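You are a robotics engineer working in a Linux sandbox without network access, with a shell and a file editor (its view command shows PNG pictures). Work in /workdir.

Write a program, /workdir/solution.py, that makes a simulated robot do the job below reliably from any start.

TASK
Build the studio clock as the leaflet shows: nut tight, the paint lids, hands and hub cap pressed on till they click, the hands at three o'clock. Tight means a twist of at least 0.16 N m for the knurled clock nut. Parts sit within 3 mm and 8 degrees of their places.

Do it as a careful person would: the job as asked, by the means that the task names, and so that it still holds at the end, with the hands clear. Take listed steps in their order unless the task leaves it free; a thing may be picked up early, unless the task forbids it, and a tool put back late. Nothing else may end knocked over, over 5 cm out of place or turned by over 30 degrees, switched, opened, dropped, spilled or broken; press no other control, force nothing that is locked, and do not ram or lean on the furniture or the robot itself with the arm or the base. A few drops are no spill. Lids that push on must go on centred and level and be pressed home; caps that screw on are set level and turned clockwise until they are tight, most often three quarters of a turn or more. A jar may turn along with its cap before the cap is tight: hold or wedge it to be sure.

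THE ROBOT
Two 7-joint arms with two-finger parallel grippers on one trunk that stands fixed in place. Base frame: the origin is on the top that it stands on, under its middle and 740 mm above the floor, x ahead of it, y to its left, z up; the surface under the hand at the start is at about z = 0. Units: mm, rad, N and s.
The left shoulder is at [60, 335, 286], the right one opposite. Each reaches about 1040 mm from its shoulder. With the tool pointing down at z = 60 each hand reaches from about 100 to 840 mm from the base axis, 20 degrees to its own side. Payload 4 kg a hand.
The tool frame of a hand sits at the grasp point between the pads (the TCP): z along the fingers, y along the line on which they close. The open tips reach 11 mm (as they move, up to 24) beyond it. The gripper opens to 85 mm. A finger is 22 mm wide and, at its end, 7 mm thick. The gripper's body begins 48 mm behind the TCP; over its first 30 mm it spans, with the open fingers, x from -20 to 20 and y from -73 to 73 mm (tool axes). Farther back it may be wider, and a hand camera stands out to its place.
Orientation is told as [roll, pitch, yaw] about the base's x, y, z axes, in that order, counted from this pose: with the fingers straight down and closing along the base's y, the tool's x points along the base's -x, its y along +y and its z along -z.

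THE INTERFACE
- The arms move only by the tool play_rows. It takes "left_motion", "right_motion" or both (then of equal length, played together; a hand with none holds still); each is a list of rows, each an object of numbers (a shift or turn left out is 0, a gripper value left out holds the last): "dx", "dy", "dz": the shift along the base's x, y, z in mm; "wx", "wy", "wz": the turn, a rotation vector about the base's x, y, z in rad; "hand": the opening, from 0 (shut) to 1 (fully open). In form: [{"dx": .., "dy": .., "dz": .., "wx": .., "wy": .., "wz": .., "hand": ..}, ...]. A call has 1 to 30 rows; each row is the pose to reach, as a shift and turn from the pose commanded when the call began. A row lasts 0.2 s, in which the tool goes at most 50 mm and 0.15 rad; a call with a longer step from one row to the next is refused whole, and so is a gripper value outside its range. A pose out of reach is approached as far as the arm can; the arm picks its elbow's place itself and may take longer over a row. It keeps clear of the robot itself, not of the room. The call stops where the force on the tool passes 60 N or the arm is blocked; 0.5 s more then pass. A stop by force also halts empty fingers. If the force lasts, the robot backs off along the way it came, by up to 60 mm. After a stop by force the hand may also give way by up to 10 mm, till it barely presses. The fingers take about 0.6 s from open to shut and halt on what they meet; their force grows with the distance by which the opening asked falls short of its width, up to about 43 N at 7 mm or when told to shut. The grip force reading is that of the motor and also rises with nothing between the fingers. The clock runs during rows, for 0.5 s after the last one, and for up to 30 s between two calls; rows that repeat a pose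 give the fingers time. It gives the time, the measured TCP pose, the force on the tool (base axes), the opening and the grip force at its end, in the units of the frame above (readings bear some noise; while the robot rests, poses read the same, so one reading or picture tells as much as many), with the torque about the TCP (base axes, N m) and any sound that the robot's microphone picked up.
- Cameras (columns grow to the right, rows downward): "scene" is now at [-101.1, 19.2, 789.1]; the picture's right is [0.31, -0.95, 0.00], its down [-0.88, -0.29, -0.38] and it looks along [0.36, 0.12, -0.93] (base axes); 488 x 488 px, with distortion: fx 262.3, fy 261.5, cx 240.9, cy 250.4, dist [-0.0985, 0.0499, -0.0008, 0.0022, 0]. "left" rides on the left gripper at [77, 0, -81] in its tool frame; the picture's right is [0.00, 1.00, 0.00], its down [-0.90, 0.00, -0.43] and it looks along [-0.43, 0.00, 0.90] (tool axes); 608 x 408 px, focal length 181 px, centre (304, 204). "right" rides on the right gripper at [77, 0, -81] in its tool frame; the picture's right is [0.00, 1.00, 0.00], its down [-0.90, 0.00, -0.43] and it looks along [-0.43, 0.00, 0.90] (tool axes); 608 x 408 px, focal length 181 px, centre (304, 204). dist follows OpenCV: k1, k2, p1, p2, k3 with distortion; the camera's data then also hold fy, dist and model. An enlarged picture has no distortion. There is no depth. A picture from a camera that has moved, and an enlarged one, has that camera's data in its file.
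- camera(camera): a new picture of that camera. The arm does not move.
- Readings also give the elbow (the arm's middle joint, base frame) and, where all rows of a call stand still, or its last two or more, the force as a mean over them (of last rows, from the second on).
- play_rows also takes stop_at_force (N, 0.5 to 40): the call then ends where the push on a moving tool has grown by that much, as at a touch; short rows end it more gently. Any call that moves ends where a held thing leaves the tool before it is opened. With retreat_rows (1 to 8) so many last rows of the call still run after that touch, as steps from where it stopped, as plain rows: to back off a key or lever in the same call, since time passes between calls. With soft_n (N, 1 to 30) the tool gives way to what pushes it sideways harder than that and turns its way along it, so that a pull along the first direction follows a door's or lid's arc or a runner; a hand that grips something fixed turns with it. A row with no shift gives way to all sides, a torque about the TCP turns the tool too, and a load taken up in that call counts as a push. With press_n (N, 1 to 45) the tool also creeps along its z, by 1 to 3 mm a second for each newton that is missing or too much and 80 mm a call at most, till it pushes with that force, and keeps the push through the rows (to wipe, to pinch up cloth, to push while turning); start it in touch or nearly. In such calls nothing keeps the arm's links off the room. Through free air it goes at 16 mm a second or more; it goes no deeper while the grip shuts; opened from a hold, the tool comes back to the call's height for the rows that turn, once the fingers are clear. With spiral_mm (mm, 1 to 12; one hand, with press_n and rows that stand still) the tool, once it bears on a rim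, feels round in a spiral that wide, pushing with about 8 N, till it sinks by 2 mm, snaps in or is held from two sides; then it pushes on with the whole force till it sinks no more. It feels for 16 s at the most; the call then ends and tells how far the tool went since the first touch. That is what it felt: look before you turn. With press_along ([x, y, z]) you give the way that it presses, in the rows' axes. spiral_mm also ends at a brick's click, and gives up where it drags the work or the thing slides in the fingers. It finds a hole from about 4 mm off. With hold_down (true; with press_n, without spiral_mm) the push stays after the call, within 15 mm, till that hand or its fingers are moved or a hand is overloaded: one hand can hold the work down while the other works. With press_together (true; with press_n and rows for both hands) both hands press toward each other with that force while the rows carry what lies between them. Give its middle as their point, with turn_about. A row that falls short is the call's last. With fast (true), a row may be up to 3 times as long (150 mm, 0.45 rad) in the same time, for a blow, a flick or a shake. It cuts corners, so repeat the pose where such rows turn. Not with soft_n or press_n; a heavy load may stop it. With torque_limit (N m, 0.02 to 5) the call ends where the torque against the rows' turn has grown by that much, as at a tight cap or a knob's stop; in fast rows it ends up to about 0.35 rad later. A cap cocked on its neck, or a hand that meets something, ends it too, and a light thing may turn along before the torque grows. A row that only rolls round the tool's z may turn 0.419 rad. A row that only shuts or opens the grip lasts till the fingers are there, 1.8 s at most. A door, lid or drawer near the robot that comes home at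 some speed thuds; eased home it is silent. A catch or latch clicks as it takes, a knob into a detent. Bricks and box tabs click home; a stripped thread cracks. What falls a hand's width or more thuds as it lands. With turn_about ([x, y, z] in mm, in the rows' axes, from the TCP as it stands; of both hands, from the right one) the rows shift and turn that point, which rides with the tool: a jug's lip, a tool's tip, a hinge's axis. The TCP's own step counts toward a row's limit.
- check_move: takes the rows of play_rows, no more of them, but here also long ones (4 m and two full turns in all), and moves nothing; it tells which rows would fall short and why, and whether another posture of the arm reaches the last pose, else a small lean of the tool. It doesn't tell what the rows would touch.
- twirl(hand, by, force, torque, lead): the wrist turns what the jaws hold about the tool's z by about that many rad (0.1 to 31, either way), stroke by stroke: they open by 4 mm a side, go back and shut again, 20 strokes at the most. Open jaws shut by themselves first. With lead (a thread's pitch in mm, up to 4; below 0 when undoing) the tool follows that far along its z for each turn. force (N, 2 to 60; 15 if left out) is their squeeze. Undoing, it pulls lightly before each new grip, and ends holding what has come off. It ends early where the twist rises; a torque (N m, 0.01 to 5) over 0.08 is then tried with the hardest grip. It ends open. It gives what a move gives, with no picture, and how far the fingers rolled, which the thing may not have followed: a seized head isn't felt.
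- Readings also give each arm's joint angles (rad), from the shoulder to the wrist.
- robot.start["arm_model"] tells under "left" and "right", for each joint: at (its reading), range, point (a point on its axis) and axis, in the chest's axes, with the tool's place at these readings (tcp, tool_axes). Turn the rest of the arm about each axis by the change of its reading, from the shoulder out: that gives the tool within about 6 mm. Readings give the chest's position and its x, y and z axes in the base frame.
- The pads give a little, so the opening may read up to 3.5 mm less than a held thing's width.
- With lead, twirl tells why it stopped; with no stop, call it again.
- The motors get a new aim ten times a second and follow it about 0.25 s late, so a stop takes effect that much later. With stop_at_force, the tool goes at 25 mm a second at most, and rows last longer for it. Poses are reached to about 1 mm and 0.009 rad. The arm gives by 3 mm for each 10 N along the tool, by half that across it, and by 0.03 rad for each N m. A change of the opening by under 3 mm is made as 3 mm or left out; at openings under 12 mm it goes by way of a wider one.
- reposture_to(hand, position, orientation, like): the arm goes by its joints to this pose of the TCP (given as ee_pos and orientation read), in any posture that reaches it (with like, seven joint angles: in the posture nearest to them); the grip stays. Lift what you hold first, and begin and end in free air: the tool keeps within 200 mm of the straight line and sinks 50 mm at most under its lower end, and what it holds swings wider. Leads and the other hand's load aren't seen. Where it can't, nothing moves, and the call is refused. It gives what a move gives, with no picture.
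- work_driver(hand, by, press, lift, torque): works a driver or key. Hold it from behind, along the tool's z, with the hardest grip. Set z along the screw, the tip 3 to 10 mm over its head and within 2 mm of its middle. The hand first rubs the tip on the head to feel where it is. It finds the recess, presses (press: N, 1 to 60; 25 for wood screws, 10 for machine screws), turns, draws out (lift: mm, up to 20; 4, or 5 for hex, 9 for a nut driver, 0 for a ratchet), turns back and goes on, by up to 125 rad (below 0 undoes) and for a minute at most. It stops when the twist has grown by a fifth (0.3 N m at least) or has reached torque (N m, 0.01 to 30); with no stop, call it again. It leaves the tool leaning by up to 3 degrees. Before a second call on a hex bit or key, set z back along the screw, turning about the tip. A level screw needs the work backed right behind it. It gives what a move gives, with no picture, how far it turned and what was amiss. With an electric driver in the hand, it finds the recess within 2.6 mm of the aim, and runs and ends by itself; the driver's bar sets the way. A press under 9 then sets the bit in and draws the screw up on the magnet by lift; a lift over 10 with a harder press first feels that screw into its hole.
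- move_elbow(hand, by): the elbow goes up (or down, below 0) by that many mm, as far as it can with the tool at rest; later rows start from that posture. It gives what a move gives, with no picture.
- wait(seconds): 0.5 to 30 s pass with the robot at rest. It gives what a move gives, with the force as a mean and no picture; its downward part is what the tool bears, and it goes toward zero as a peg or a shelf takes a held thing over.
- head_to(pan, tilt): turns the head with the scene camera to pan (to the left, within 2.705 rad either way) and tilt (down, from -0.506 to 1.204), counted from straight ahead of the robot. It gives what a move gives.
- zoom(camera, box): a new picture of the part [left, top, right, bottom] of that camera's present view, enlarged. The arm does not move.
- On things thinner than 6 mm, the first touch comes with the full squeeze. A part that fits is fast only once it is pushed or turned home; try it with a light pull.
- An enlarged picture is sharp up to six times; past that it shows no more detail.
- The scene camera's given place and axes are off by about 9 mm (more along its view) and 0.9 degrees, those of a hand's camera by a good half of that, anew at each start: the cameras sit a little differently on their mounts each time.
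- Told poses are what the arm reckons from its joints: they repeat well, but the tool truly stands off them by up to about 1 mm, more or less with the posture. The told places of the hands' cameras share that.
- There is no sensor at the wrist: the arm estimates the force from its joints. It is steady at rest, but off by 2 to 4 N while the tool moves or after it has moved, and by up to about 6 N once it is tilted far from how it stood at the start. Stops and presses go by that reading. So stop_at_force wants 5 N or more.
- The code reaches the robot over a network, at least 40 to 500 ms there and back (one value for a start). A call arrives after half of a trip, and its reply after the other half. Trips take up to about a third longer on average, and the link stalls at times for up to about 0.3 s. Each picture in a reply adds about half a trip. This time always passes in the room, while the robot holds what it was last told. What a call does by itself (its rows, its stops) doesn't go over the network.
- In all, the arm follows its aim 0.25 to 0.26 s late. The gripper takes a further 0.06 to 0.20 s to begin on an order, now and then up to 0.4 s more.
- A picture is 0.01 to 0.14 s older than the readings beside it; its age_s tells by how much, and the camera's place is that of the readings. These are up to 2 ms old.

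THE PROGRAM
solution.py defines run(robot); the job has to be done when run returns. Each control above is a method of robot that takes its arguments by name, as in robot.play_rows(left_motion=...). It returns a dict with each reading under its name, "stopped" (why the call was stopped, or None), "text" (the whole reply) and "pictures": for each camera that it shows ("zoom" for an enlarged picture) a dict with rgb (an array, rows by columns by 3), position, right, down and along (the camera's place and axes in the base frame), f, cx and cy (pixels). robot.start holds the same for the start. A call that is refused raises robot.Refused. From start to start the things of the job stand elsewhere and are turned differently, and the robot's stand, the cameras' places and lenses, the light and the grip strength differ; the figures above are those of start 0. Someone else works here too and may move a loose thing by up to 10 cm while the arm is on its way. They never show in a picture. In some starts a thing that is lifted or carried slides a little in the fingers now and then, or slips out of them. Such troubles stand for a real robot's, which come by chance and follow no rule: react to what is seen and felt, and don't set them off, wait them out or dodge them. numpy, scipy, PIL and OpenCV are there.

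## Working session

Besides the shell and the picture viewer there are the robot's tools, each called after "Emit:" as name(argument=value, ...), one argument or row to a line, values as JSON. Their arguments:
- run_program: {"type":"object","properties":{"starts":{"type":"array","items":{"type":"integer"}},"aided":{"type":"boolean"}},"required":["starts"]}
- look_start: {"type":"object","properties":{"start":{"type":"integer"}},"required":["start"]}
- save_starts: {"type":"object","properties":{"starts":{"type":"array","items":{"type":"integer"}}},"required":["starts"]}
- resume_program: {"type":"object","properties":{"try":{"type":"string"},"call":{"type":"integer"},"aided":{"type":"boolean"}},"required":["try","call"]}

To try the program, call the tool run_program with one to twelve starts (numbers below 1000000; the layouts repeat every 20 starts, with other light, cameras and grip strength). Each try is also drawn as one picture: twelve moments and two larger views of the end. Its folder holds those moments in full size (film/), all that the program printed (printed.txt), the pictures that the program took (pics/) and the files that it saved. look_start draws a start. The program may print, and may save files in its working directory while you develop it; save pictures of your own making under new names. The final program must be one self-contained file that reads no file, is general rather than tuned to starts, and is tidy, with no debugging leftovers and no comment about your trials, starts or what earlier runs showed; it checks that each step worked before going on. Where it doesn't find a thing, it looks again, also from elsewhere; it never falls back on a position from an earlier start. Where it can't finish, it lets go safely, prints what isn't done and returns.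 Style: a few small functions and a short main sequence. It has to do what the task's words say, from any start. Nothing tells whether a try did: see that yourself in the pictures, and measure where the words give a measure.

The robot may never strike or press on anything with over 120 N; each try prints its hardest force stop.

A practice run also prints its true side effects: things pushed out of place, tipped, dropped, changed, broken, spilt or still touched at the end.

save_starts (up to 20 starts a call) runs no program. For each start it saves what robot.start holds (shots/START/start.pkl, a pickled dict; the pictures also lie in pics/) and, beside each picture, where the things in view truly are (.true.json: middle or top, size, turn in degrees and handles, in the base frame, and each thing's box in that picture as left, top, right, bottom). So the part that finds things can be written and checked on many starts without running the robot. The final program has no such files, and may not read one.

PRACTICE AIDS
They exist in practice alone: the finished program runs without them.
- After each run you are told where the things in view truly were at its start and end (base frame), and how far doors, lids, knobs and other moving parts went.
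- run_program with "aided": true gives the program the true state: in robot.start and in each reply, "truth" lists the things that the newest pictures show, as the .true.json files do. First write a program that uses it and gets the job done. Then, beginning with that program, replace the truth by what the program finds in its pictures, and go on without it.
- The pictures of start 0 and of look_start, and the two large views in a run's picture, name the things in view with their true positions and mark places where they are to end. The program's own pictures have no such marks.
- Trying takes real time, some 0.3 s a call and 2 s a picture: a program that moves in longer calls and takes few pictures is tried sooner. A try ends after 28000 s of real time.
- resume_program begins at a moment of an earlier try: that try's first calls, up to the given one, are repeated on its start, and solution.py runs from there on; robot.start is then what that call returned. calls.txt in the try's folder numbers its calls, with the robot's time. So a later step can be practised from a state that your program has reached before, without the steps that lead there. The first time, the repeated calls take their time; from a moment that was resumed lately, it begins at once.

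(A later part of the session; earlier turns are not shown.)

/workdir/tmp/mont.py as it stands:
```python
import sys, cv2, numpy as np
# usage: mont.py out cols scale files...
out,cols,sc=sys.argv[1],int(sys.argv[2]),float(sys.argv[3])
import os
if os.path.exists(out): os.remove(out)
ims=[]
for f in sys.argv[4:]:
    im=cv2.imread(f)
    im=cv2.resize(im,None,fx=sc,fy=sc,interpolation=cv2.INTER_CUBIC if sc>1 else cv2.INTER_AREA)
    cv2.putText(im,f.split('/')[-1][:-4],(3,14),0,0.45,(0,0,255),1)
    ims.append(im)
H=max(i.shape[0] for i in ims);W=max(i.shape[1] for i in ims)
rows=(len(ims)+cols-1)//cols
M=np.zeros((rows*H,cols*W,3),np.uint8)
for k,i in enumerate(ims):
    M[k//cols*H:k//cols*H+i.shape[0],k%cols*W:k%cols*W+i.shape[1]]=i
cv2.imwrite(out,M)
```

Emit:
run_program(
  starts=[93,83,84,85,86,88,89,90,91,113,80,81],
)

```text
start 93: the program ran to its end; ended at 1059 s after 614 calls; force stops 0; side effects: none; picture: runs/060_start93/film.png
truly, at the start (base frame, mm): clock back middle [249.0, 640.0, 15.0], turned 121.0 degrees; clock movement middle [561.0, 211.0, 31.0], turned 54.0 degrees; rubber gasket middle [240.0, 440.0, 17.0], turned -90.0 degrees; wooden palette middle [283.0, 969.0, 34.0], turned 17.0 degrees; brass washer middle [290.0, 440.0, 17.0], turned -90.0 degrees; knurled clock nut middle [341.0, 410.0, 13.0], turned -82.0 degrees; orange paint lid middle [164.0, 207.0, 11.0], turned 106.0 degrees; red paint lid middle [254.0, 182.0, 11.0], turned -168.0 degrees; pink paint lid middle [360.0, 357.0, 11.0], turned -96.0 degrees; purple paint lid middle [206.0, 269.0, 11.0], turned 118.0 degrees; blue paint lid middle [449.0, 291.0, 11.0], turned 102.0 degrees; teal paint lid middle [193.0, 361.0, 11.0], turned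 -119.0 degrees; green paint lid middle [408.0, 358.0, 11.0], turned -90.0 degrees; brown paint lid middle [158.0, 311.0, 11.0], turned 24.0 degrees; black paint lid middle [477.0, 344.0, 11.0], turned -78.0 degrees; grey paint lid middle [393.0, 299.0, 11.0], turned -60.0 degrees
truly, at the end (base frame, mm): clock movement middle [246.0, 645.0, 35.0], turned 32.0 degrees; wooden palette middle [219.0, 621.0, 26.0], turned 32.0 degrees; brass washer middle [249.0, 641.0, 31.0], turned -59.0 degrees; knurled clock nut middle [249.0, 641.0, 36.0], turned -24.0 degrees; yellow paint lid middle [206.0, 708.0, 36.0], turned -174.0 degrees; orange paint lid middle [246.0, 721.0, 36.0], turned -89.0 degrees; red paint lid middle [286.0, 712.0, 36.0], turned 150.0 degrees; pink paint lid middle [317.0, 684.0, 36.0], turned 25.0 degrees; purple paint lid middle [206.0, 269.0, 11.0], turned 118.0 degrees; blue paint lid middle [293.0, 338.0, 11.0], turned 30.0 degrees; teal paint lid middle [292.0, 573.0, 36.0], turned 3.0 degrees; green paint lid middle [252.0, 561.0, 36.0], turned -87.0 degrees; brown paint lid middle [158.0, 311.0, 11.0], turned 24.0 degrees; black paint lid middle [477.0, 344.0, 11.0], turned -78.0 degrees; grey paint lid middle [393.0, 299.0, 11.0], turned -60.0 degrees; white paint lid middle [311.0, 264.0, 11.0], turned 43.0 degrees
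#307 pink lid is not between fingers
#485 left arm  row 10 (left hand): held thing left tool; commande
#526 blue lid has slipped in fingers
#546 blue lid has slipped in fingers
#566 blue lid has slipped in fingers
#586 blue lid has slipped in fingers
#606 blue lid has slipped in fingers
Stopped: the blue lid has slipped in the fingers. Not fitted: blue lid, purple lid, white lid, grey lid, black lid, brown lid, hour hand, minute hand, hub cap
built 11 cpu 84

start 83: the program ran to its end; ended at 498 s after 244 calls; force stops 0; side effects: none; picture: runs/060_start83/film.png
truly, at the start (base frame, mm): clock back middle [301.0, 399.0, 15.0], turned 156.0 degrees; clock movement middle [10.0, 132.0, 31.0], turned 55.0 degrees; rubber gasket middle [190.0, 190.0, 17.0], turned -90.0 degrees; wooden palette middle [197.0, 714.0, 34.0], turned 18.0 degrees; brass washer middle [240.0, 190.0, 17.0], turned -90.0 degrees; knurled clock nut middle [287.0, 190.0, 13.0], turned -90.0 degrees; yellow paint lid middle [186.0, 94.0, 11.0], turned -78.0 degrees; orange paint lid middle [78.0, 32.0, 11.0], turned -49.0 degrees; red paint lid middle [355.0, 10.0, 11.0], turned 81.0 degrees; pink paint lid middle [303.0, 108.0, 11.0], turned -90.0 degrees; purple paint lid middle [219.0, -33.0, 11.0], turned -10.0 degrees; blue paint lid middle [309.0, 57.0, 11.0], turned -53.0 degrees; teal paint lid middle [262.0, 102.0, 11.0], turned -97.0 degrees; green paint lid middle [345.0, 106.0, 11.0], turned -93.0 degrees; brown paint lid middle [153.0, 22.0, 11.0], turned -96.0 degrees; black paint lid middle [440.0, 51.0, 11.0], turned -116.0 degrees
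truly, at the end (base frame, mm): clock back middle [301.0, 399.0, 15.0], turned 156.0 degrees; clock movement middle [54.0, 90.0, 31.0], turned 54.0 degrees; rubber gasket middle [190.0, 190.0, 17.0], turned -90.0 degrees; wooden palette middle [197.0, 714.0, 34.0], turned 18.0 degrees; brass washer middle [240.0, 190.0, 17.0], turned -90.0 degrees; knurled clock nut middle [287.0, 190.0, 13.0], turned -90.0 degrees; yellow paint lid middle [186.0, 94.0, 11.0], turned -78.0 degrees; orange paint lid middle [78.0, 32.0, 11.0], turned -49.0 degrees; red paint lid middle [355.0, 10.0, 11.0], turned 81.0 degrees; pink paint lid middle [303.0, 108.0, 11.0], turned -90.0 degrees; purple paint lid middle [219.0, -33.0, 11.0], turned -10.0 degrees; blue paint lid middle [309.0, 57.0, 11.0], turned -53.0 degrees; teal paint lid middle [262.0, 102.0, 11.0], turned -97.0 degrees; green paint lid middle [345.0, 106.0, 11.0], turned -93.0 degrees; brown paint lid middle [153.0, 22.0, 11.0], turned -96.0 degrees; black paint lid middle [440.0, 51.0, 11.0], turned -116.0 degrees
#62 movement is not where it was
#100 no arm reaches movement
#133 no arm reaches movement
#174 no arm reaches movement
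#207 no arm reaches movement
#241 no arm reaches movement
Stopped: no arm reaches the movement. Not fitted: movement, gasket, palette, washer, nut, pink lid, red lid, orange lid, yellow lid, green lid, teal lid, blue lid, purple lid, white lid, grey lid, black lid, brown lid, hour hand, minute hand, hub cap
built 0 cpu 44

start 84: the program ran to its end; ended at 1253 s after 724 calls; force stops 0; side effects: none; picture: runs/060_start84/film.png
truly, at the start (base frame, mm): clock back middle [293.0, 301.0, 15.0], turned 169.0 degrees; clock movement middle [497.0, -18.0, 31.0], turned 139.0 degrees; rubber gasket middle [129.0, 105.0, 17.0], turned -92.0 degrees; wooden palette middle [306.0, 604.0, 34.0], turned -2.0 degrees; brass washer middle [179.0, 103.0, 17.0], turned -92.0 degrees; knurled clock nut middle [223.0, 127.0, 13.0], turned 125.0 degrees; yellow paint lid middle [151.0, 19.0, 11.0], turned -108.0 degrees; orange paint lid middle [154.0, -166.0, 11.0], turned 116.0 degrees; red paint lid middle [401.0, -175.0, 11.0], turned -166.0 degrees; pink paint lid middle [353.0, 19.0, 11.0], turned -74.0 degrees; purple paint lid middle [268.0, -96.0, 11.0], turned -80.0 degrees; blue paint lid middle [458.0, 58.0, 11.0], turned -94.0 degrees; teal paint lid middle [249.0, -6.0, 11.0], turned -81.0 degrees; green paint lid middle [399.0, 19.0, 11.0], turned -68.0 degrees; brown paint lid middle [296.0, 9.0, 11.0], turned -176.0 degrees; black paint lid middle [396.0, -89.0, 11.0], turned 119.0 degrees
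truly, at the end (base frame, mm): wooden palette middle [306.0, 334.0, 26.0], turned -114.0 degrees; brass washer middle [292.0, 301.0, 31.0], turned 170.0 degrees; knurled clock nut middle [292.0, 301.0, 36.0], turned 49.0 degrees; yellow paint lid middle [365.0, 269.0, 36.0], turned -27.0 degrees; orange paint lid middle [339.0, 237.0, 36.0], turned -162.0 degrees; red paint lid middle [300.0, 222.0, 36.0], turned -130.0 degrees; pink paint lid middle [259.0, 228.0, 36.0], turned -41.0 degrees; purple paint lid middle [227.0, 254.0, 36.0], turned -74.0 degrees; blue paint lid middle [212.0, 293.0, 36.0], turned -87.0 degrees; teal paint lid middle [219.0, 334.0, 36.0], turned -44.0 degrees; green paint lid middle [245.0, 366.0, 36.0], turned -17.0 degrees; brown paint lid middle [283.0, 381.0, 36.0], turned -169.0 degrees; black paint lid middle [324.0, 374.0, 36.0], turned 140.0 degrees; grey paint lid middle [356.0, 348.0, 36.0], turned -150.0 degrees; white paint lid middle [371.0, 310.0, 36.0], turned -62.0 degrees; short clock hand middle [287.0, 289.0, 48.0], turned -114.0 degrees
#334 pink lid is not between fingers
built 20 cpu 84

start 85: the program ran to its end; ended at 1628 s after 904 calls; force stops 0; side effects: none; picture: runs/060_start85/film.png
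truly, at the start (base frame, mm): clock back middle [297.0, 248.0, 15.0], turned -64.0 degrees; clock movement middle [496.0, -143.0, 31.0], turned 103.0 degrees; rubber gasket middle [226.0, 38.0, 17.0], turned -87.0 degrees; wooden palette middle [275.0, 524.0, 34.0], turned -7.0 degrees; brass washer middle [275.0, 41.0, 17.0], turned -87.0 degrees; knurled clock nut middle [337.0, 2.0, 13.0], turned -110.0 degrees; yellow paint lid middle [110.0, 11.0, 11.0], turned 61.0 degrees; orange paint lid middle [155.0, -96.0, 11.0], turned -76.0 degrees; red paint lid middle [253.0, -46.0, 11.0], turned 73.0 degrees; pink paint lid middle [368.0, -49.0, 11.0], turned -91.0 degrees; purple paint lid middle [375.0, -201.0, 11.0], turned 38.0 degrees; blue paint lid middle [370.0, -151.0, 11.0], turned 2.0 degrees; teal paint lid middle [303.0, -50.0, 11.0], turned -99.0 degrees; green paint lid middle [414.0, -52.0, 11.0], turned -93.0 degrees; brown paint lid middle [282.0, -178.0, 11.0], turned 65.0 degrees; black paint lid middle [485.0, -78.0, 11.0], turned -96.0 degrees
truly, at the end (base frame, mm): clock back middle [299.0, 244.0, 15.0], turned 21.0 degrees; wooden palette middle [265.0, 231.0, 26.0], turned 21.0 degrees; brass washer middle [300.0, 244.0, 31.0], turned -130.0 degrees; knurled clock nut middle [299.0, 244.0, 36.0], turned -76.0 degrees; yellow paint lid middle [271.0, 319.0, 36.0], turned 36.0 degrees; orange paint lid middle [312.0, 323.0, 36.0], turned -11.0 degrees; red paint lid middle [350.0, 306.0, 36.0], turned 138.0 degrees; pink paint lid middle [374.0, 272.0, 36.0], turned -9.0 degrees; purple paint lid middle [378.0, 231.0, 36.0], turned -1.0 degrees; blue paint lid middle [361.0, 193.0, 36.0], turned 38.0 degrees; teal paint lid middle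 [327.0, 169.0, 36.0], turned -79.0 degrees; green paint lid middle [286.0, 165.0, 36.0], turned -117.0 degrees; brown paint lid middle [248.0, 182.0, 36.0], turned 56.0 degrees; black paint lid middle [224.0, 216.0, 36.0], turned -90.0 degrees; grey paint lid middle [220.0, 257.0, 36.0], turned -168.0 degrees; white paint lid middle [237.0, 295.0, 36.0], turned 37.0 degrees
#217 palette does not go in
#433 left arm  row 11 (left hand): held thing left tool; commande
built 20 cpu 114

start 86: the program ran to its end; ended at 1272 s after 767 calls; force stops 0; side effects: none; picture: runs/060_start86/film.png
truly, at the start (base frame, mm): clock back middle [241.0, 215.0, 15.0], turned -169.0 degrees; clock movement middle [629.0, -180.0, 31.0], turned -173.0 degrees; rubber gasket middle [171.0, 6.0, 17.0], turned -94.0 degrees; wooden palette middle [245.0, 517.0, 34.0], turned 1.0 degrees; knurled clock nut middle [210.0, 46.0, 13.0], turned -35.0 degrees; yellow paint lid middle [119.0, -18.0, 11.0], turned 101.0 degrees; orange paint lid middle [202.0, -282.0, 11.0], turned 112.0 degrees; red paint lid middle [247.0, -116.0, 11.0], turned -101.0 degrees; pink paint lid middle [356.0, -96.0, 11.0], turned -97.0 degrees; purple paint lid middle [193.0, -234.0, 11.0], turned -146.0 degrees; blue paint lid middle [360.0, -182.0, 11.0], turned 165.0 degrees; teal paint lid middle [309.0, -85.0, 11.0], turned -89.0 degrees; green paint lid middle [474.0, -101.0, 11.0], turned -67.0 degrees; brown paint lid middle [125.0, -121.0, 11.0], turned -125.0 degrees; black paint lid middle [418.0, -199.0, 11.0], turned 172.0 degrees; grey paint lid middle [442.0, -246.0, 11.0], turned -87.0 degrees
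truly, at the end (base frame, mm): clock back middle [242.0, 214.0, 15.0], turned -116.0 degrees; wooden palette middle [257.0, 246.0, 26.0], turned -117.0 degrees; brass washer middle [241.0, 214.0, 31.0], turned 26.0 degrees; knurled clock nut middle [241.0, 214.0, 36.0], turned -53.0 degrees; yellow paint lid middle [313.0, 178.0, 36.0], turned 29.0 degrees; orange paint lid middle [285.0, 147.0, 36.0], turned 72.0 degrees; red paint lid middle [246.0, 134.0, 36.0], turned -98.0 degrees; pink paint lid middle [205.0, 143.0, 36.0], turned -94.0 degrees; purple paint lid middle [174.0, 170.0, 36.0], turned 156.0 degrees; blue paint lid middle [161.0, 209.0, 36.0], turned -117.0 degrees; teal paint lid middle [170.0, 250.0, 36.0], turned 157.0 degrees; green paint lid middle [197.0, 281.0, 36.0], turned -19.0 degrees; brown paint lid middle [236.0, 294.0, 36.0], turned 179.0 degrees; black paint lid middle [277.0, 286.0, 36.0], turned 176.0 degrees; grey paint lid middle [308.0, 258.0, 36.0], turned 44.0 degrees; white paint lid middle [321.0, 219.0, 36.0], turned -72.0 degrees
#392 orange lid is not where it was
built 20 cpu 100

start 88: the program ran to its end; ended at 1427 s after 789 calls; force stops 0; side effects: none; picture: runs/060_start88/film.png
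truly, at the start (base frame, mm): clock back middle [243.0, 162.0, 15.0], turned 27.0 degrees; clock movement middle [430.0, -307.0, 31.0], turned -45.0 degrees; rubber gasket middle [200.0, -55.0, 17.0], turned -90.0 degrees; wooden palette middle [319.0, 474.0, 34.0], turned -14.0 degrees; brass washer middle [250.0, -56.0, 17.0], turned -90.0 degrees; knurled clock nut middle [249.0, -95.0, 13.0], turned 59.0 degrees; yellow paint lid middle [187.0, -143.0, 11.0], turned -101.0 degrees; orange paint lid middle [70.0, -208.0, 11.0], turned -90.0 degrees; red paint lid middle [356.0, -283.0, 11.0], turned -83.0 degrees; pink paint lid middle [361.0, -154.0, 11.0], turned -101.0 degrees; purple paint lid middle [260.0, -233.0, 11.0], turned -95.0 degrees; blue paint lid middle [470.0, -184.0, 11.0], turned -65.0 degrees; teal paint lid middle [318.0, -142.0, 11.0], turned -98.0 degrees; green paint lid middle [420.0, -136.0, 11.0], turned -89.0 degrees; brown paint lid middle [204.0, -231.0, 11.0], turned 167.0 degrees; black paint lid middle [383.0, -230.0, 11.0], turned -80.0 degrees
truly, at the end (base frame, mm): wooden palette middle [212.0, 145.0, 26.0], turned 28.0 degrees; brass washer middle [244.0, 161.0, 31.0], turned -153.0 degrees; knurled clock nut middle [244.0, 161.0, 36.0], turned 73.0 degrees; yellow paint lid middle [207.0, 232.0, 36.0], turned -164.0 degrees; orange paint lid middle [247.0, 242.0, 36.0], turned 117.0 degrees; red paint lid middle [286.0, 229.0, 36.0], turned -86.0 degrees; pink paint lid middle [315.0, 199.0, 36.0], turned -58.0 degrees; purple paint lid middle [324.0, 159.0, 36.0], turned -39.0 degrees; blue paint lid middle [312.0, 119.0, 36.0], turned -38.0 degrees; teal paint lid middle [281.0, 91.0, 36.0], turned -72.0 degrees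; green paint lid middle [241.0, 82.0, 36.0], turned -47.0 degrees; brown paint lid middle [201.0, 94.0, 36.0], turned -167.0 degrees; black paint lid middle [173.0, 124.0, 36.0], turned -127.0 degrees; grey paint lid middle [164.0, 165.0, 36.0], turned 15.0 degrees; white paint lid middle [176.0, 204.0, 36.0], turned 159.0 degrees; short clock hand middle [255.0, 168.0, 48.0], turned 28.0 degrees
#88 right arm  row 2 (right hand): held thing left tool; command
#178 fingers found no room beside palette
built 20 cpu 97

start 89: the program ran to its end; ended at 1372 s after 841 calls; force stops 0; side effects: none; picture: runs/060_start89/film.png
truly, at the start (base frame, mm): clock back middle [324.0, 220.0, 15.0], turned 158.0 degrees; clock movement middle [432.0, -325.0, 31.0], turned 74.0 degrees; rubber gasket middle [229.0, 17.0, 17.0], turned -89.0 degrees; wooden palette middle [317.0, 504.0, 34.0], turned -1.0 degrees; brass washer middle [279.0, 18.0, 17.0], turned -89.0 degrees; knurled clock nut middle [326.0, 19.0, 13.0], turned -89.0 degrees; yellow paint lid middle [178.0, 55.0, 11.0], turned -107.0 degrees; orange paint lid middle [195.0, -222.0, 11.0], turned -99.0 degrees; red paint lid middle [366.0, -220.0, 11.0], turned -63.0 degrees; pink paint lid middle [354.0, -79.0, 11.0], turned -80.0 degrees; purple paint lid middle [314.0, -252.0, 11.0], turned -113.0 degrees; blue paint lid middle [462.0, -67.0, 11.0], turned -92.0 degrees; teal paint lid middle [207.0, -96.0, 11.0], turned -94.0 degrees; green paint lid middle [411.0, -93.0, 11.0], turned -70.0 degrees; brown paint lid middle [146.0, -102.0, 11.0], turned 41.0 degrees; black paint lid middle [373.0, -136.0, 11.0], turned -81.0 degrees
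truly, at the end (base frame, mm): clock back middle [323.0, 220.0, 15.0], turned 23.0 degrees; wooden palette middle [291.0, 206.0, 26.0], turned 24.0 degrees; brass washer middle [323.0, 221.0, 31.0], turned -142.0 degrees; knurled clock nut middle [323.0, 220.0, 36.0], turned -160.0 degrees; yellow paint lid middle [291.0, 294.0, 36.0], turned -158.0 degrees; orange paint lid middle [332.0, 300.0, 36.0], turned -65.0 degrees; red paint lid middle [371.0, 285.0, 36.0], turned -39.0 degrees; pink paint lid middle [397.0, 253.0, 36.0], turned -26.0 degrees; purple paint lid middle [403.0, 212.0, 36.0], turned -135.0 degrees; blue paint lid middle [388.0, 173.0, 36.0], turned -67.0 degrees; teal paint lid middle [356.0, 147.0, 36.0], turned -159.0 degrees; green paint lid middle [315.0, 141.0, 36.0], turned -46.0 degrees; brown paint lid middle [276.0, 156.0, 36.0], turned -8.0 degrees; black paint lid middle [250.0, 188.0, 36.0], turned -87.0 degrees; grey paint lid middle [244.0, 229.0, 36.0], turned 132.0 degrees; white paint lid middle [259.0, 268.0, 36.0], turned -98.0 degrees
#88 right arm  row 3 (right hand): held thing left tool; command
#426 left arm  row 10 (left hand): held thing left tool; commande
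#599 right arm  row 11 (right hand): held thing left tool; comman
built 20 cpu 114

start 90: the program ran to its end; ended at 1252 s after 744 calls; force stops 0; side effects: none; picture: runs/060_start90/film.png
truly, at the start (base frame, mm): clock back middle [266.0, 307.0, 15.0], turned -82.0 degrees; clock movement middle [501.0, -125.0, 31.0], turned -172.0 degrees; rubber gasket middle [158.0, 125.0, 17.0], turned -90.0 degrees; wooden palette middle [286.0, 552.0, 34.0], turned 3.0 degrees; brass washer middle [208.0, 125.0, 17.0], turned -90.0 degrees; knurled clock nut middle [255.0, 124.0, 13.0], turned -90.0 degrees; yellow paint lid middle [102.0, 16.0, 11.0], turned 134.0 degrees; orange paint lid middle [122.0, -165.0, 11.0], turned 11.0 degrees; red paint lid middle [322.0, -182.0, 11.0], turned 153.0 degrees; pink paint lid middle [465.0, 94.0, 11.0], turned 120.0 degrees; purple paint lid middle [181.0, -129.0, 11.0], turned -34.0 degrees; blue paint lid middle [477.0, -38.0, 11.0], turned -103.0 degrees; teal paint lid middle [240.0, 14.0, 11.0], turned -89.0 degrees; green paint lid middle [343.0, -18.0, 11.0], turned -111.0 degrees; brown paint lid middle [166.0, -42.0, 11.0], turned 54.0 degrees; black paint lid middle [391.0, 19.0, 11.0], turned -121.0 degrees
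truly, at the end (base frame, mm): clock back middle [268.0, 308.0, 15.0], turned -171.0 degrees; clock movement middle [269.0, 302.0, 35.0], turned -171.0 degrees; wooden palette middle [303.0, 314.0, 26.0], turned -171.0 degrees; brass washer middle [268.0, 308.0, 31.0], turned 158.0 degrees; knurled clock nut middle [268.0, 308.0, 36.0], turned -105.0 degrees; yellow paint lid middle [280.0, 229.0, 36.0], turned -112.0 degrees; orange paint lid middle [239.0, 233.0, 36.0], turned 20.0 degrees; red paint lid middle [206.0, 258.0, 36.0], turned 163.0 degrees; pink paint lid middle [189.0, 295.0, 36.0], turned 55.0 degrees; purple paint lid middle [193.0, 337.0, 36.0], turned -145.0 degrees; blue paint lid middle [217.0, 370.0, 36.0], turned -92.0 degrees; teal paint lid middle [255.0, 387.0, 36.0], turned -80.0 degrees; green paint lid middle [296.0, 383.0, 36.0], turned -42.0 degrees; brown paint lid middle [330.0, 358.0, 36.0], turned 123.0 degrees; black paint lid middle [347.0, 320.0, 36.0], turned -112.0 degrees; grey paint lid middle [342.0, 279.0, 36.0], turned -88.0 degrees
#188 nut is not where it was
built 20 cpu 87

start 91: the program ran to its end; ended at 1556 s after 811 calls; force stops 0; side effects: none; picture: runs/060_start91/film.png
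truly, at the start (base frame, mm): clock back middle [300.0, 218.0, 15.0], turned 170.0 degrees; clock movement middle [575.0, -75.0, 31.0], turned 148.0 degrees; rubber gasket middle [240.0, 40.0, 17.0], turned -90.0 degrees; wooden palette middle [252.0, 501.0, 34.0], turned 1.0 degrees; brass washer middle [290.0, 40.0, 17.0], turned -90.0 degrees; knurled clock nut middle [337.0, 8.0, 13.0], turned -114.0 degrees; yellow paint lid middle [115.0, 15.0, 11.0], turned 127.0 degrees; orange paint lid middle [267.0, -95.0, 11.0], turned -48.0 degrees; red paint lid middle [466.0, -106.0, 11.0], turned 123.0 degrees; pink paint lid middle [346.0, -52.0, 11.0], turned -86.0 degrees; purple paint lid middle [335.0, -200.0, 11.0], turned -116.0 degrees; blue paint lid middle [278.0, -153.0, 11.0], turned 89.0 degrees; teal paint lid middle [175.0, -34.0, 11.0], turned -120.0 degrees; green paint lid middle [462.0, -49.0, 11.0], turned 87.0 degrees; brown paint lid middle [192.0, -82.0, 11.0], turned -116.0 degrees; black paint lid middle [417.0, -130.0, 11.0], turned -100.0 degrees
truly, at the end (base frame, mm): clock back middle [252.0, 227.0, 15.0], turned -155.0 degrees; wooden palette middle [285.0, 242.0, 26.0], turned -155.0 degrees; brass washer middle [252.0, 227.0, 31.0], turned -7.0 degrees; knurled clock nut middle [252.0, 227.0, 36.0], turned -146.0 degrees; yellow paint lid middle [286.0, 155.0, 36.0], turned 166.0 degrees; orange paint lid middle [245.0, 147.0, 36.0], turned -21.0 degrees; red paint lid middle [206.0, 161.0, 36.0], turned 128.0 degrees; pink paint lid middle [180.0, 193.0, 36.0], turned -77.0 degrees; purple paint lid middle [172.0, 234.0, 36.0], turned -33.0 degrees; blue paint lid middle [186.0, 273.0, 36.0], turned 9.0 degrees; teal paint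 lid middle [218.0, 300.0, 36.0], turned -151.0 degrees; green paint lid middle [259.0, 307.0, 36.0], turned 126.0 degrees; brown paint lid middle [298.0, 293.0, 36.0], turned -122.0 degrees; black paint lid middle [324.0, 261.0, 36.0], turned -91.0 degrees; grey paint lid middle [332.0, 220.0, 36.0], turned -171.0 degrees; white paint lid middle [318.0, 181.0, 36.0], turned -25.0 degrees
#478 right arm  row 8 (right hand): held thing left tool; command
#544 right arm  row 18 (right hand): held thing left tool; comman
built 20 cpu 112

start 113: the program ran to its end; ended at 1450 s after 864 calls; force stops 0; side effects: none; picture: runs/060_start113/film.png
truly, at the start (base frame, mm): clock back middle [249.0, 640.0, 15.0], turned 121.0 degrees; clock movement middle [561.0, 211.0, 31.0], turned 54.0 degrees; rubber gasket middle [240.0, 440.0, 17.0], turned -90.0 degrees; wooden palette middle [283.0, 969.0, 34.0], turned 17.0 degrees; brass washer middle [290.0, 440.0, 17.0], turned -90.0 degrees; knurled clock nut middle [341.0, 410.0, 13.0], turned -82.0 degrees; orange paint lid middle [164.0, 207.0, 11.0], turned 106.0 degrees; red paint lid middle [254.0, 182.0, 11.0], turned -168.0 degrees; pink paint lid middle [360.0, 357.0, 11.0], turned -96.0 degrees; purple paint lid middle [206.0, 269.0, 11.0], turned 118.0 degrees; blue paint lid middle [449.0, 291.0, 11.0], turned 102.0 degrees; teal paint lid middle [193.0, 361.0, 11.0], turned -119.0 degrees; green paint lid middle [408.0, 358.0, 11.0], turned -90.0 degrees; brown paint lid middle [158.0, 311.0, 11.0], turned 24.0 degrees; black paint lid middle [477.0, 344.0, 11.0], turned -78.0 degrees; grey paint lid middle [393.0, 299.0, 11.0], turned -60.0 degrees
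truly, at the end (base frame, mm): clock back middle [249.0, 639.0, 15.0], turned 26.0 degrees; wooden palette middle [217.0, 623.0, 26.0], turned 26.0 degrees; brass washer middle [250.0, 639.0, 31.0], turned -65.0 degrees; knurled clock nut middle [250.0, 639.0, 36.0], turned -31.0 degrees; orange paint lid middle [256.0, 719.0, 36.0], turned -115.0 degrees; red paint lid middle [295.0, 705.0, 36.0], turned 128.0 degrees; pink paint lid middle [322.0, 674.0, 36.0], turned 35.0 degrees; purple paint lid middle [329.0, 633.0, 36.0], turned 144.0 degrees; blue paint lid middle [316.0, 594.0, 36.0], turned 82.0 degrees; teal paint lid middle [284.0, 567.0, 36.0], turned -4.0 degrees; green paint lid middle [244.0, 559.0, 36.0], turned -124.0 degrees; brown paint lid middle [205.0, 573.0, 36.0], turned -130.0 degrees; black paint lid middle [178.0, 604.0, 36.0], turned -67.0 degrees; grey paint lid middle [170.0, 645.0, 36.0], turned -63.0 degrees; white paint lid middle [183.0, 684.0, 36.0], turned 23.0 degrees; short clock hand middle [261.0, 645.0, 48.0], turned 26.0 degrees
#75 left arm  row 2 (left hand): held thing left tool; commanded
#418 left arm  row 8 (left hand): held thing left tool; commanded
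built 20 cpu 101

start 80: the program ran to its end; ended at 1430 s after 692 calls; force stops 0; side effects: none; picture: runs/060_start80/film.png
truly, at the start (base frame, mm): clock back middle [269.0, 181.0, 15.0], turned 96.0 degrees; clock movement middle [465.0, -249.0, 31.0], turned -164.0 degrees; rubber gasket middle [240.0, -10.0, 17.0], turned -90.0 degrees; wooden palette middle [317.0, 469.0, 34.0], turned 17.0 degrees; brass washer middle [290.0, -10.0, 17.0], turned -90.0 degrees; knurled clock nut middle [331.0, 14.0, 13.0], turned 11.0 degrees; yellow paint lid middle [146.0, 33.0, 11.0], turned -41.0 degrees; orange paint lid middle [179.0, -164.0, 11.0], turned 160.0 degrees; red paint lid middle [356.0, -208.0, 11.0], turned 40.0 degrees; pink paint lid middle [365.0, -90.0, 11.0], turned -104.0 degrees; purple paint lid middle [206.0, -248.0, 11.0], turned -165.0 degrees; blue paint lid middle [347.0, -157.0, 11.0], turned -76.0 degrees; teal paint lid middle [191.0, 27.0, 11.0], turned -101.0 degrees; green paint lid middle [416.0, -96.0, 11.0], turned -118.0 degrees; brown paint lid middle [217.0, -116.0, 11.0], turned -62.0 degrees; black paint lid middle [417.0, -161.0, 11.0], turned -83.0 degrees
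truly, at the end (base frame, mm): clock back middle [272.0, 179.0, 15.0], turned 4.0 degrees; wooden palette middle [236.0, 177.0, 26.0], turned 5.0 degrees; brass washer middle [272.0, 180.0, 31.0], turned -161.0 degrees; knurled clock nut middle [272.0, 180.0, 36.0], turned -67.0 degrees; yellow paint lid middle [265.0, 259.0, 36.0], turned -5.0 degrees; orange paint lid middle [306.0, 252.0, 36.0], turned -165.0 degrees; red paint lid middle [338.0, 226.0, 36.0], turned 46.0 degrees; pink paint lid middle [352.0, 187.0, 36.0], turned -53.0 degrees; purple paint lid middle [345.0, 146.0, 36.0], turned 155.0 degrees; blue paint lid middle [318.0, 114.0, 36.0], turned -130.0 degrees; teal paint lid middle [279.0, 100.0, 36.0], turned -53.0 degrees; green paint lid middle [238.0, 107.0, 36.0], turned -144.0 degrees; brown paint lid middle [206.0, 134.0, 36.0], turned -87.0 degrees; black paint lid middle [192.0, 173.0, 36.0], turned -79.0 degrees; grey paint lid middle [200.0, 214.0, 36.0], turned -156.0 degrees; white paint lid middle [226.0, 245.0, 36.0], turned -165.0 degrees
built 20 cpu 84

start 81: the program ran to its end; ended at 1240 s after 720 calls; force stops 0; side effects: none; picture: runs/060_start81/film.png
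truly, at the start (base frame, mm): clock back middle [228.0, 162.0, 15.0], turned -10.0 degrees; clock movement middle [531.0, -337.0, 31.0], turned 68.0 degrees; rubber gasket middle [228.0, -40.0, 17.0], turned -93.0 degrees; wooden palette middle [316.0, 457.0, 34.0], turned 12.0 degrees; brass washer middle [278.0, -42.0, 17.0], turned -93.0 degrees; knurled clock nut middle [327.0, -18.0, 13.0], turned -137.0 degrees; yellow paint lid middle [133.0, -38.0, 11.0], turned -134.0 degrees; orange paint lid middle [125.0, -282.0, 11.0], turned -86.0 degrees; red paint lid middle [328.0, -272.0, 11.0], turned -77.0 degrees; pink paint lid middle [364.0, -131.0, 11.0], turned -86.0 degrees; purple paint lid middle [275.0, -359.0, 11.0], turned -26.0 degrees; blue paint lid middle [325.0, -200.0, 11.0], turned 141.0 degrees; teal paint lid middle [248.0, -131.0, 11.0], turned -104.0 degrees; green paint lid middle [478.0, -155.0, 11.0], turned -84.0 degrees; brown paint lid middle [186.0, -275.0, 11.0], turned 160.0 degrees; black paint lid middle [371.0, -226.0, 11.0], turned -95.0 degrees
truly, at the end (base frame, mm): wooden palette middle [193.0, 158.0, 26.0], turned 1.0 degrees; brass washer middle [229.0, 159.0, 31.0], turned -164.0 degrees; knurled clock nut middle [229.0, 159.0, 36.0], turned 131.0 degrees; yellow paint lid middle [228.0, 239.0, 36.0], turned -42.0 degrees; orange paint lid middle [268.0, 229.0, 36.0], turned -175.0 degrees; red paint lid middle [298.0, 200.0, 36.0], turned -61.0 degrees; pink paint lid middle [309.0, 160.0, 36.0], turned -55.0 degrees; purple paint lid middle [299.0, 120.0, 36.0], turned 19.0 degrees; blue paint lid middle [270.0, 90.0, 36.0], turned 82.0 degrees; teal paint lid middle [230.0, 79.0, 36.0], turned -104.0 degrees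; green paint lid middle [190.0, 89.0, 36.0], turned -114.0 degrees; brown paint lid middle [161.0, 118.0, 36.0], turned 101.0 degrees; black paint lid middle [149.0, 157.0, 36.0], turned -64.0 degrees; grey paint lid middle [159.0, 198.0, 36.0], turned -127.0 degrees; white paint lid middle [188.0, 227.0, 36.0], turned 40.0 degrees; short clock hand middle [242.0, 159.0, 48.0], turned 1.0 degrees
built 20 cpu 82
```

```bash
cd /workdir && cat lg.sh tr.sh; grep -n "" runs/060_start93/log.txt | sed -n '/mount blue lid/,$p' | cut -c1-190 | head -90
```

```text
#!/bin/bash
# lg.sh RUN [from pattern] [max lines]: the log of a run from the first match on
cd /workdir; sed -n "/${2:-mount}/,\$p" runs/$1/log.txt | grep -v "^ *\(File\|try\|~\|raise\|swing\|Trace\)" | sed 's/; the commanded pose is now the measured one//; s/\. /  /g; s/  */ /g' | cut -c1-${4:-190} | head -${3:-200}
#!/bin/bash
# tr.sh RUN [before] [after] [width]: the log around each trouble
cd /workdir; grep -v "^ *\(File\|try\|~\|raise\|swing\|Trace\)" runs/$1/log.txt | grep -v "loc seek_clock.* s0.[012]" | sed 's/\. /  /g; s/  */ /g' | grep -B${2:-6} -A${3:-3} "TROUBLE" | cut -c1-${4:-170}
448: mount blue lid #475 t765
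449:  bring blue lid #475 t765
450:   take blue lid #475 t765
451:    choose 0.1 left [449.27 290.03 9.77 3.93 0. ] [320.28 603.84 33.23 3.71 0. ] final True
452:    refind True 0.87 [448.92 291.48 0.  0.  0. ]
453:    choose 0.1 left [448.92 291.48 9.  3.93 0. ] [320.28 603.84 33.23 3.71 0. ] final True
454:    loc measure v131 s0.89 [450.04 291.75 0.6 0.  0. ] d [1.12 0.28 0.6 ] 0.0
455:    crossing [449.12 291.3 -1.17]
456:    lower -0.8 [448.96 290.9 7.06 3.92 -0. ] F[ 0.2 -0.3 3. ] o34.7 
457:    grip 0 -> [449.1 290.77 7.26 3.92 -0. ] F[-0.2 0.7 3.3] o23.7 
458:   hover left blue lid #484 t779
459:    move stopped in row [329.52 368.47 89.8 3.87 -0.01] F[ 1. -1.3 0.9] o0.0 stopped in row 10 (left hand): the held thing left the tool q[ 0.65 0.38 1.03 2.35 -0.56 0.67 0.09]
460:    !! TROUBLE the left arm was stopped: stopped in row 10 (left hand): the held thing left the tool; the commanded pose is now the measured one
461:  recover blue lid #485 t782
462:  look_for blue lid #486 t783
463:   find_clock  #486 t783
464:    swing left [330. 640.88]
465:     loc seek_clock v132 s0.89 [249.95 640.15 0.1 32.38 0. ] d [ 0.58 -0.72 0.07] -0.0
466:     loc seek_clock v133 s0.89 [250.01 640.1 0.16 32.38 0. ] d [-0.35 4.37 0.16] 2.4
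467:    seek_clock True [249.95 640.15 0.1 32.38 0. ]
468:   stance_over left [320.84 603.07 82.  1.57 0. ]
469:   swing left [380. 335.]
470:     loc sight_clock v134 s0.91 [248.95 640.72 -0.1 32.42 0.05] d [-1. 0.57 -0.2 ] 0.0
471:     loc offset v135 s0.26 [319.59 598.26 24.1 32.42 0. ] d [-0.28 -5.41 0. ] 0.0
472:   sits False
473:    survey  #494 t806
474:     swing left [327.05 894.54]
475:     swing left [370.22 571.36]
476:     swing left [398.62 141.51]
477:   survey hour 0.89[386. 455.] grey 0.87[394. 297.] black 0.78[477. 344.] minute 0.74[447. 442.] white 0.73[312. 263.] purple 0.69[208. 268.] brown 0.68[159. 310.] hub 0.63[468. 511.] bl
478:  bring blue lid #513 t830
479:   take blue lid #513 t830
480:     swing left [380. 335.]
481:    choose 0.6 left [289.85 338.6 9.31 2.09 -0.1 ] [319.58 603.59 33.1 3.45 -0.1 ] final True
482:    refind True 0.89 [290.35 336.87 3.84 0.  0. ]
483:    choose 0.6 left [290.21 337.13 12.84 2.09 -0.1 ] [319.58 603.59 33.1 3.45 -0.1 ] final True
484:    loc measure v136 s0.70 [290.8 336.05 4.39 0.  0. ] d [ 0.44 -0.82 0.55] 0.0
485:    crossing [290.37 336.86 2.96]
486:    tumbled v137 v138 0.70 [290.47 336.57 2.81] axis [-0.03 0.05 1. ]
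487:    lower 0.3 [289.47 338.54 10.6 2.09 -0.1 ] F[ 0.3 -0.3 2.2] o35.5 
488:    grip 0 -> [289.61 338.56 10.6 2.09 -0.1 ] F[ 0.3 -0.3 2.5] o23.7 
489:   hover left blue lid #524 t853
490:    loc check_hold v139 s0.30 [317.63 603.3 75.7 77.29 0.24] d [-2.04 -0.28 0. ] 0.0
491:    held v140 s0.34 [ 0.05 -0.03 -2.1 ] [-0. 0. 0.]
492:    !! TROUBLE the blue lid has slipped in the fingers
493:  recover blue lid #526 t858
494:   set_down left blue lid #526 t858
495:    lower 0.3 [289.92 338.32 10.61 2.1 -0.1 ] F[-0.5 -0.9 2.1] o23.7 
496:    grip 30 -> [289.95 338.33 10.61 2.09 -0.1 ] F[ 0.7 -1.4 2.3] o30.1 
497:   find_clock  #530 t866
498:    swing left [330. 640.72]
499:     loc seek_clock v141 s0.86 [249.78 640.24 -0.06 32.37 0. ] d [ 0.83 -0.48 0.05] -0.0
500:     loc seek_clock v142 s0.86 [249.82 640.21 0.02 32.37 0. ] d [-2.91 3.33 0.02] 2.4
501:    seek_clock True [249.78 640.24 -0.06 32.37 0. ]
502:  bring blue lid #533 t874
503:   take blue lid #533 t874
504:     swing left [380. 335.]
505:    choose 0.6 left [290.18 337.87 9.  2.1 -0.1 ] [320.39 603.05 33.14 3.44 -0.1 ] final True
506:    refind True 0.91 [290.86 337.73 3.59 0.23 0. ]
507:    choose 0.6 left [290.71 337.98 12.59 2.1 -0.1 ] [320.39 603.05 33.14 3.44 -0.1 ] final True
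508:    loc measure v143 s0.74 [291.28 336.76 4.4 0.23 0. ] d [ 0.42 -0.97 0.81] 0.0
509:    crossing [290.83 337.69 2.77]
510:    tumbled v144 v145 0.77 [290.99 337.34 2.7 ] axis [-0.03 0.05 1. ]
511:    lower 0.1 [290.21 339.02 10.44 2.1 -0.1 ] F[-0.3 -1.5 2.2] o34.7 
512:    grip 0 -> [290.45 339.05 10.54 2.1 -0.1 ] F[ 0.6 -1.1 2.4] o23.7 
513:   hover left blue lid #544 t898
514:    loc check_hold v146 s0.21 [320.01 602.31 75.5 77.3 0.11] d [-0.51 -0.77 0. ] 0.0
515:    held v147 s0.29 [ 0.02 0.33 -0.61] [ 0. -0. 0.]
516:    !! TROUBLE the blue lid has slipped in the fingers
517:  recover blue lid #546 t903
518:   set_down left blue lid #546 t903
519:    lower 0.2 [290.47 339.09 10.53 2.1 -0.1 ] F[-0.1 0. 2.4] o23.7 
520:    grip 30 -> [290.47 339.09 10.43 2.1 -0.1 ] F[-0.1 -0.6 1.6] o30.1 
521:   find_clock  #550 t911
522:    swing left [330. 640.24]
523:     loc seek_clock v148 s0.82 [249.9 640.29 0.12 32.35 0. ] d [0.12 0.05 0.18] -0.0
524:     loc seek_clock v149 s0.83 [249.88 640.32 0.12 32.33 0. ] d [-1.84 -0.54 0.12] 2.3
525:    seek_clock True [249.88 640.32 0.12 32.33 0. ]
526:  bring blue lid #553 t919
527:   take blue lid #553 t919
528:     swing left [380. 335.]
529:    choose 0.6 left [290.54 338.97 9.  2.1 -0.1 ] [320.45 603.09 33.32 3.44 -0.1 ] final True
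530:    refind True 0.92 [291.08 337.89 3.84 0.33 0. ]
531:    choose 0.6 left [290.94 338.14 12.84 2.1 -0.1 ] [320.45 603.09 33.32 3.44 -0.1 ] final True
532:    loc measure v150 s0.69 [291.7 337.02 4.42 0.33 0. ] d [ 0.62 -0.87 0.57] 0.0
533:    crossing [291.16 337.9 2.78]
534:    tumbled v151 v152 0.72 [291.31 337.49 2.75] axis [-0.03 0.06 1. ]
535:    lower 0.2 [290.4 338.96 10.46 2.1 -0.1 ] F[-1.5 -0.4 1.9] o34.7 
536:    grip 0 -> [290.44 338.98 10.56 2.1 -0.1 ] F[-1.3 -0.3 2.1] o23.7 
537:   hover left blue lid #564 t944
```

```bash
cd /workdir && sed -n '/survey/,$p' runs/060_start83/log.txt | cut -c1-260 | grep -v "loc glimpse" | head -70
```

```text
  survey  #31 t88
   swing right [ 212.19 -726.46]
   swing left [330. 659.16]
   swing left [446.61 283.69]
   swing left [212.19 726.46]
   swing right [333.65 -57.13]
 survey washer 1.00[242. 190.] nut 0.96[289. 190.] palette 0.97[234. 726.] gasket 0.93[192. 190.] movement 0.93[ 17. 130.] hour 0.83[337. 205.] blue 0.87[308. 58.] teal 0.85[265. 102.] white 0.86[260. 8.] brown 0.86[154. 23.] black 0.84[440. 52.] purple 0.85[2
 mount movement #53 t139
  bring movement #53 t139
   take movement #53 t139
     swing right [ 380. -335.]
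    choose 7.1 right [ 17.7 129.35 -1.42 -0.6 -0.32] [129.64 -60.36 -0. -2.36 -0.32] final False
    refind True 0.91 [ 15.01 129.32 0.27 55.47 0. ]
    choose 5.8 right [ 15.44 129.03 0.27 -0.6 -0.32] [129.64 -60.36 0. -2.36 -0.32] final False
    loc measure v11 s0.16 [ 14.85 122.87 1.58 53.81 0. ] d [-0.16 -6.45 1.31] -1.7
    crossing [ 13.54 127.34 5.54]
    tumbled v12 v13 0.28 [ 13.86 127.95 3.73] axis [-0.02 -0.02 1. ]
    !! TROUBLE the movement is not where it was
  recover movement #62 t169
   grip 69 -> [ 16.23 128.59 45.76 -0.6 -0.32] F[ 0.6 -1.8 -0.2] o69.2 
  bring movement #64 t173
   take movement #64 t173
    choose 5.7 right [ 15.44 129.03 0.27 -0.6 -0.32] [129.64 -60.36 0. -2.36 -0.32] final False
    refind True 0.92 [57.65 86.92 0. 53.91 0. ]
     swing right [ 212.19 -726.46]
     swing left [380. 335.]
     reaches NO left hand would fall short: row 10 (row 10: the arm would meet the robot's body; short by 34.0 mm and 0.0 rad; another posture of the arm reaches the last pose)
     reaches NO left hand would fall short: row 10 (row 10: the arm would meet the robot's body; short by 37.0 mm and 0.0 rad; another posture of the arm reaches the last pose)
     reaches NO left hand would fall short: row 10 (row 10: the arm would meet the robot's body; short by 32.0 mm and 0.0 rad; another posture of the arm reaches the last pose)
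     reaches NO left hand would fall short: row 10 (row 10: the arm would meet the robot's body; short by 32.0 mm and 0.0 rad; another posture of the arm reaches the last pose)
     swing left [212.19 726.46]
     swing right [ 380. -335.]
     reaches NO right hand would fall short: row 10 (row 10: the arm would meet the robot's body; short by 41.0 mm and 0.0 rad; another posture of the arm reaches the last pose)
     reaches NO right hand would fall short: row 10 (row 10: the arm would meet the robot's body; short by 41.0 mm and 0.0 rad; another posture of the arm reaches the last pose)
     reaches NO right hand would fall short: row 10 (row 10: the arm would meet the robot's body; short by 35.0 mm and 0.0 rad; another posture of the arm reaches the last pose)
     swing right [ 212.19 -726.46]
     swing left [380. 335.]
     reaches NO left hand would fall short: row 10 (row 10: the arm would meet the robot's body; short by 34.0 mm and 0.0 rad; another posture of the arm reaches the last pose)
     reaches NO left hand would fall short: row 10 (row 10: the arm would meet the robot's body; short by 32.0 mm and 0.0 rad; another posture of the arm reaches the last pose)
     reaches NO left hand would fall short: row 10 (row 10: the arm would meet the robot's body; short by 34.0 mm and 0.0 rad; another posture of the arm reaches the last pose)
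     reaches NO left hand would fall short: row 10 (row 10: the arm would meet the robot's body; short by 34.0 mm and 0.0 rad; another posture of the arm reaches the last pose)
     swing left [212.19 726.46]
     swing right [ 380. -335.]
     reaches NO right hand would fall short: row 10 (row 10: the arm would meet the robot's body; short by 39.0 mm and 0.0 rad; another posture of the arm reaches the last pose)
     reaches NO right hand would fall short: row 10 (row 10: the arm would meet the robot's body; short by 31.0 mm and 0.0 rad; another posture of the arm reaches the last pose)
     reaches NO right hand would fall short: row 10 (row 10: the arm would meet the robot's body; short by 31.0 mm and 0.0 rad; another posture of the arm reaches the last pose)
     reaches NO right hand would fall short: row 10 (row 10: the arm would meet the robot's body; short by 41.0 mm and 0.0 rad; another posture of the arm reaches the last pose)
     reaches NO right hand would fall short: row 10 (row 10: the arm would meet the robot's body; short by 31.0 mm and 0.0 rad; another posture of the arm reaches the last pose)
     !! TROUBLE no arm reaches the movement
  recover movement #100 t238
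  bring movement #101 t240
   take movement #101 t240
     swing right [ 212.19 -726.46]
     swing left [380. 335.]
     reaches NO left hand would fall short: row 10 (row 10: the arm would meet the robot's body; short by 34.0 mm and 0.0 rad; another posture of the arm reaches the last pose)
     reaches NO left hand would fall short: row 10 (row 10: the arm would meet the robot's body; short by 32.0 mm and 0.0 rad; another posture of the arm reaches the last pose)
     reaches NO left hand would fall short: row 10 (row 10: the arm would meet the robot's body; short by 32.0 mm and 0.0 rad; another posture of the arm reaches the last pose)
     reaches NO left hand would fall short: row 10 (row 10: the arm would meet the robot's body; short by 32.0 mm and 0.0 rad; another posture of the arm reaches the last pose)
     swing left [212.19 726.46]
     swing right [ 380. -335.]
     reaches NO right hand would fall short: row 10 (row 10: the arm would meet the robot's body; short by 41.0 mm and 0.0 rad; another posture of the arm reaches the last pose)
     reaches NO right hand would fall short: row 10 (row 10: the arm would meet the robot's body; short by 39.0 mm and 0.0 rad; another posture of the arm reaches the last pose)
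     swing right [ 212.19 -726.46]
     swing left [380. 335.]
     reaches NO left hand would fall short: row 10 (row 10: the arm would meet the robot's body; short by 32.0 mm and 0.0 rad; another posture of the arm reaches the last pose)
     reaches NO left hand would fall short: row 10 (row 10: the arm would meet the robot's body; short by 32.0 mm and 0.0 rad; another posture of the arm reaches the last pose)
     reaches NO left hand would fall short: row 10 (row 10: the arm would meet the robot's body; short by 34.0 mm and 0.0 rad; another posture of the arm reaches the last pose)
     reaches NO left hand would fall short: row 10 (row 10: the arm would meet the robot's body; short by 34.0 mm and 0.0 rad; another posture of the arm reaches the last pose)
     swing left [212.19 726.46]
     swing right [ 380. -335.]
```

```bash
cd /workdir && r=runs/060_start93; python3 tmp/mont.py tmp/m.png 3 0.8 $r/v136.jpg $r/v137.jpg $r/v138.jpg $r/v139.jpg $r/v140.jpg $r/v146.jpg; r=runs/060_start83; ls $r/pics | tail -12; python3 tmp/mont.py tmp/m2.png 2 0.9 $r/v011.jpg $r/v013.jpg $(ls $r/pics/*.png | tail -1) shots/3/pics/*scene.png 2>&1 | tail -1; ls shots | head -30; ls shots/3 shots/3/*
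```

```text
068_zoom.json
068_zoom.png
069_zoom.json
069_zoom.png
070_zoom.json
070_zoom.png
078_zoom.json
078_zoom.png
081_zoom.json
081_zoom.png
087_zoom.json
087_zoom.png
0
1
10
11
12
13
14
15
16
17
18
19
2
3
4
5
6
7
8
9
shots/3/start.pkl

shots/3:
pics
start.pkl

shots/3/pics:
000_left.json
000_left.png
000_left.true.json
000_right.json
000_right.png
000_right.true.json
000_scene.json
000_scene.png
000_scene.true.json
```

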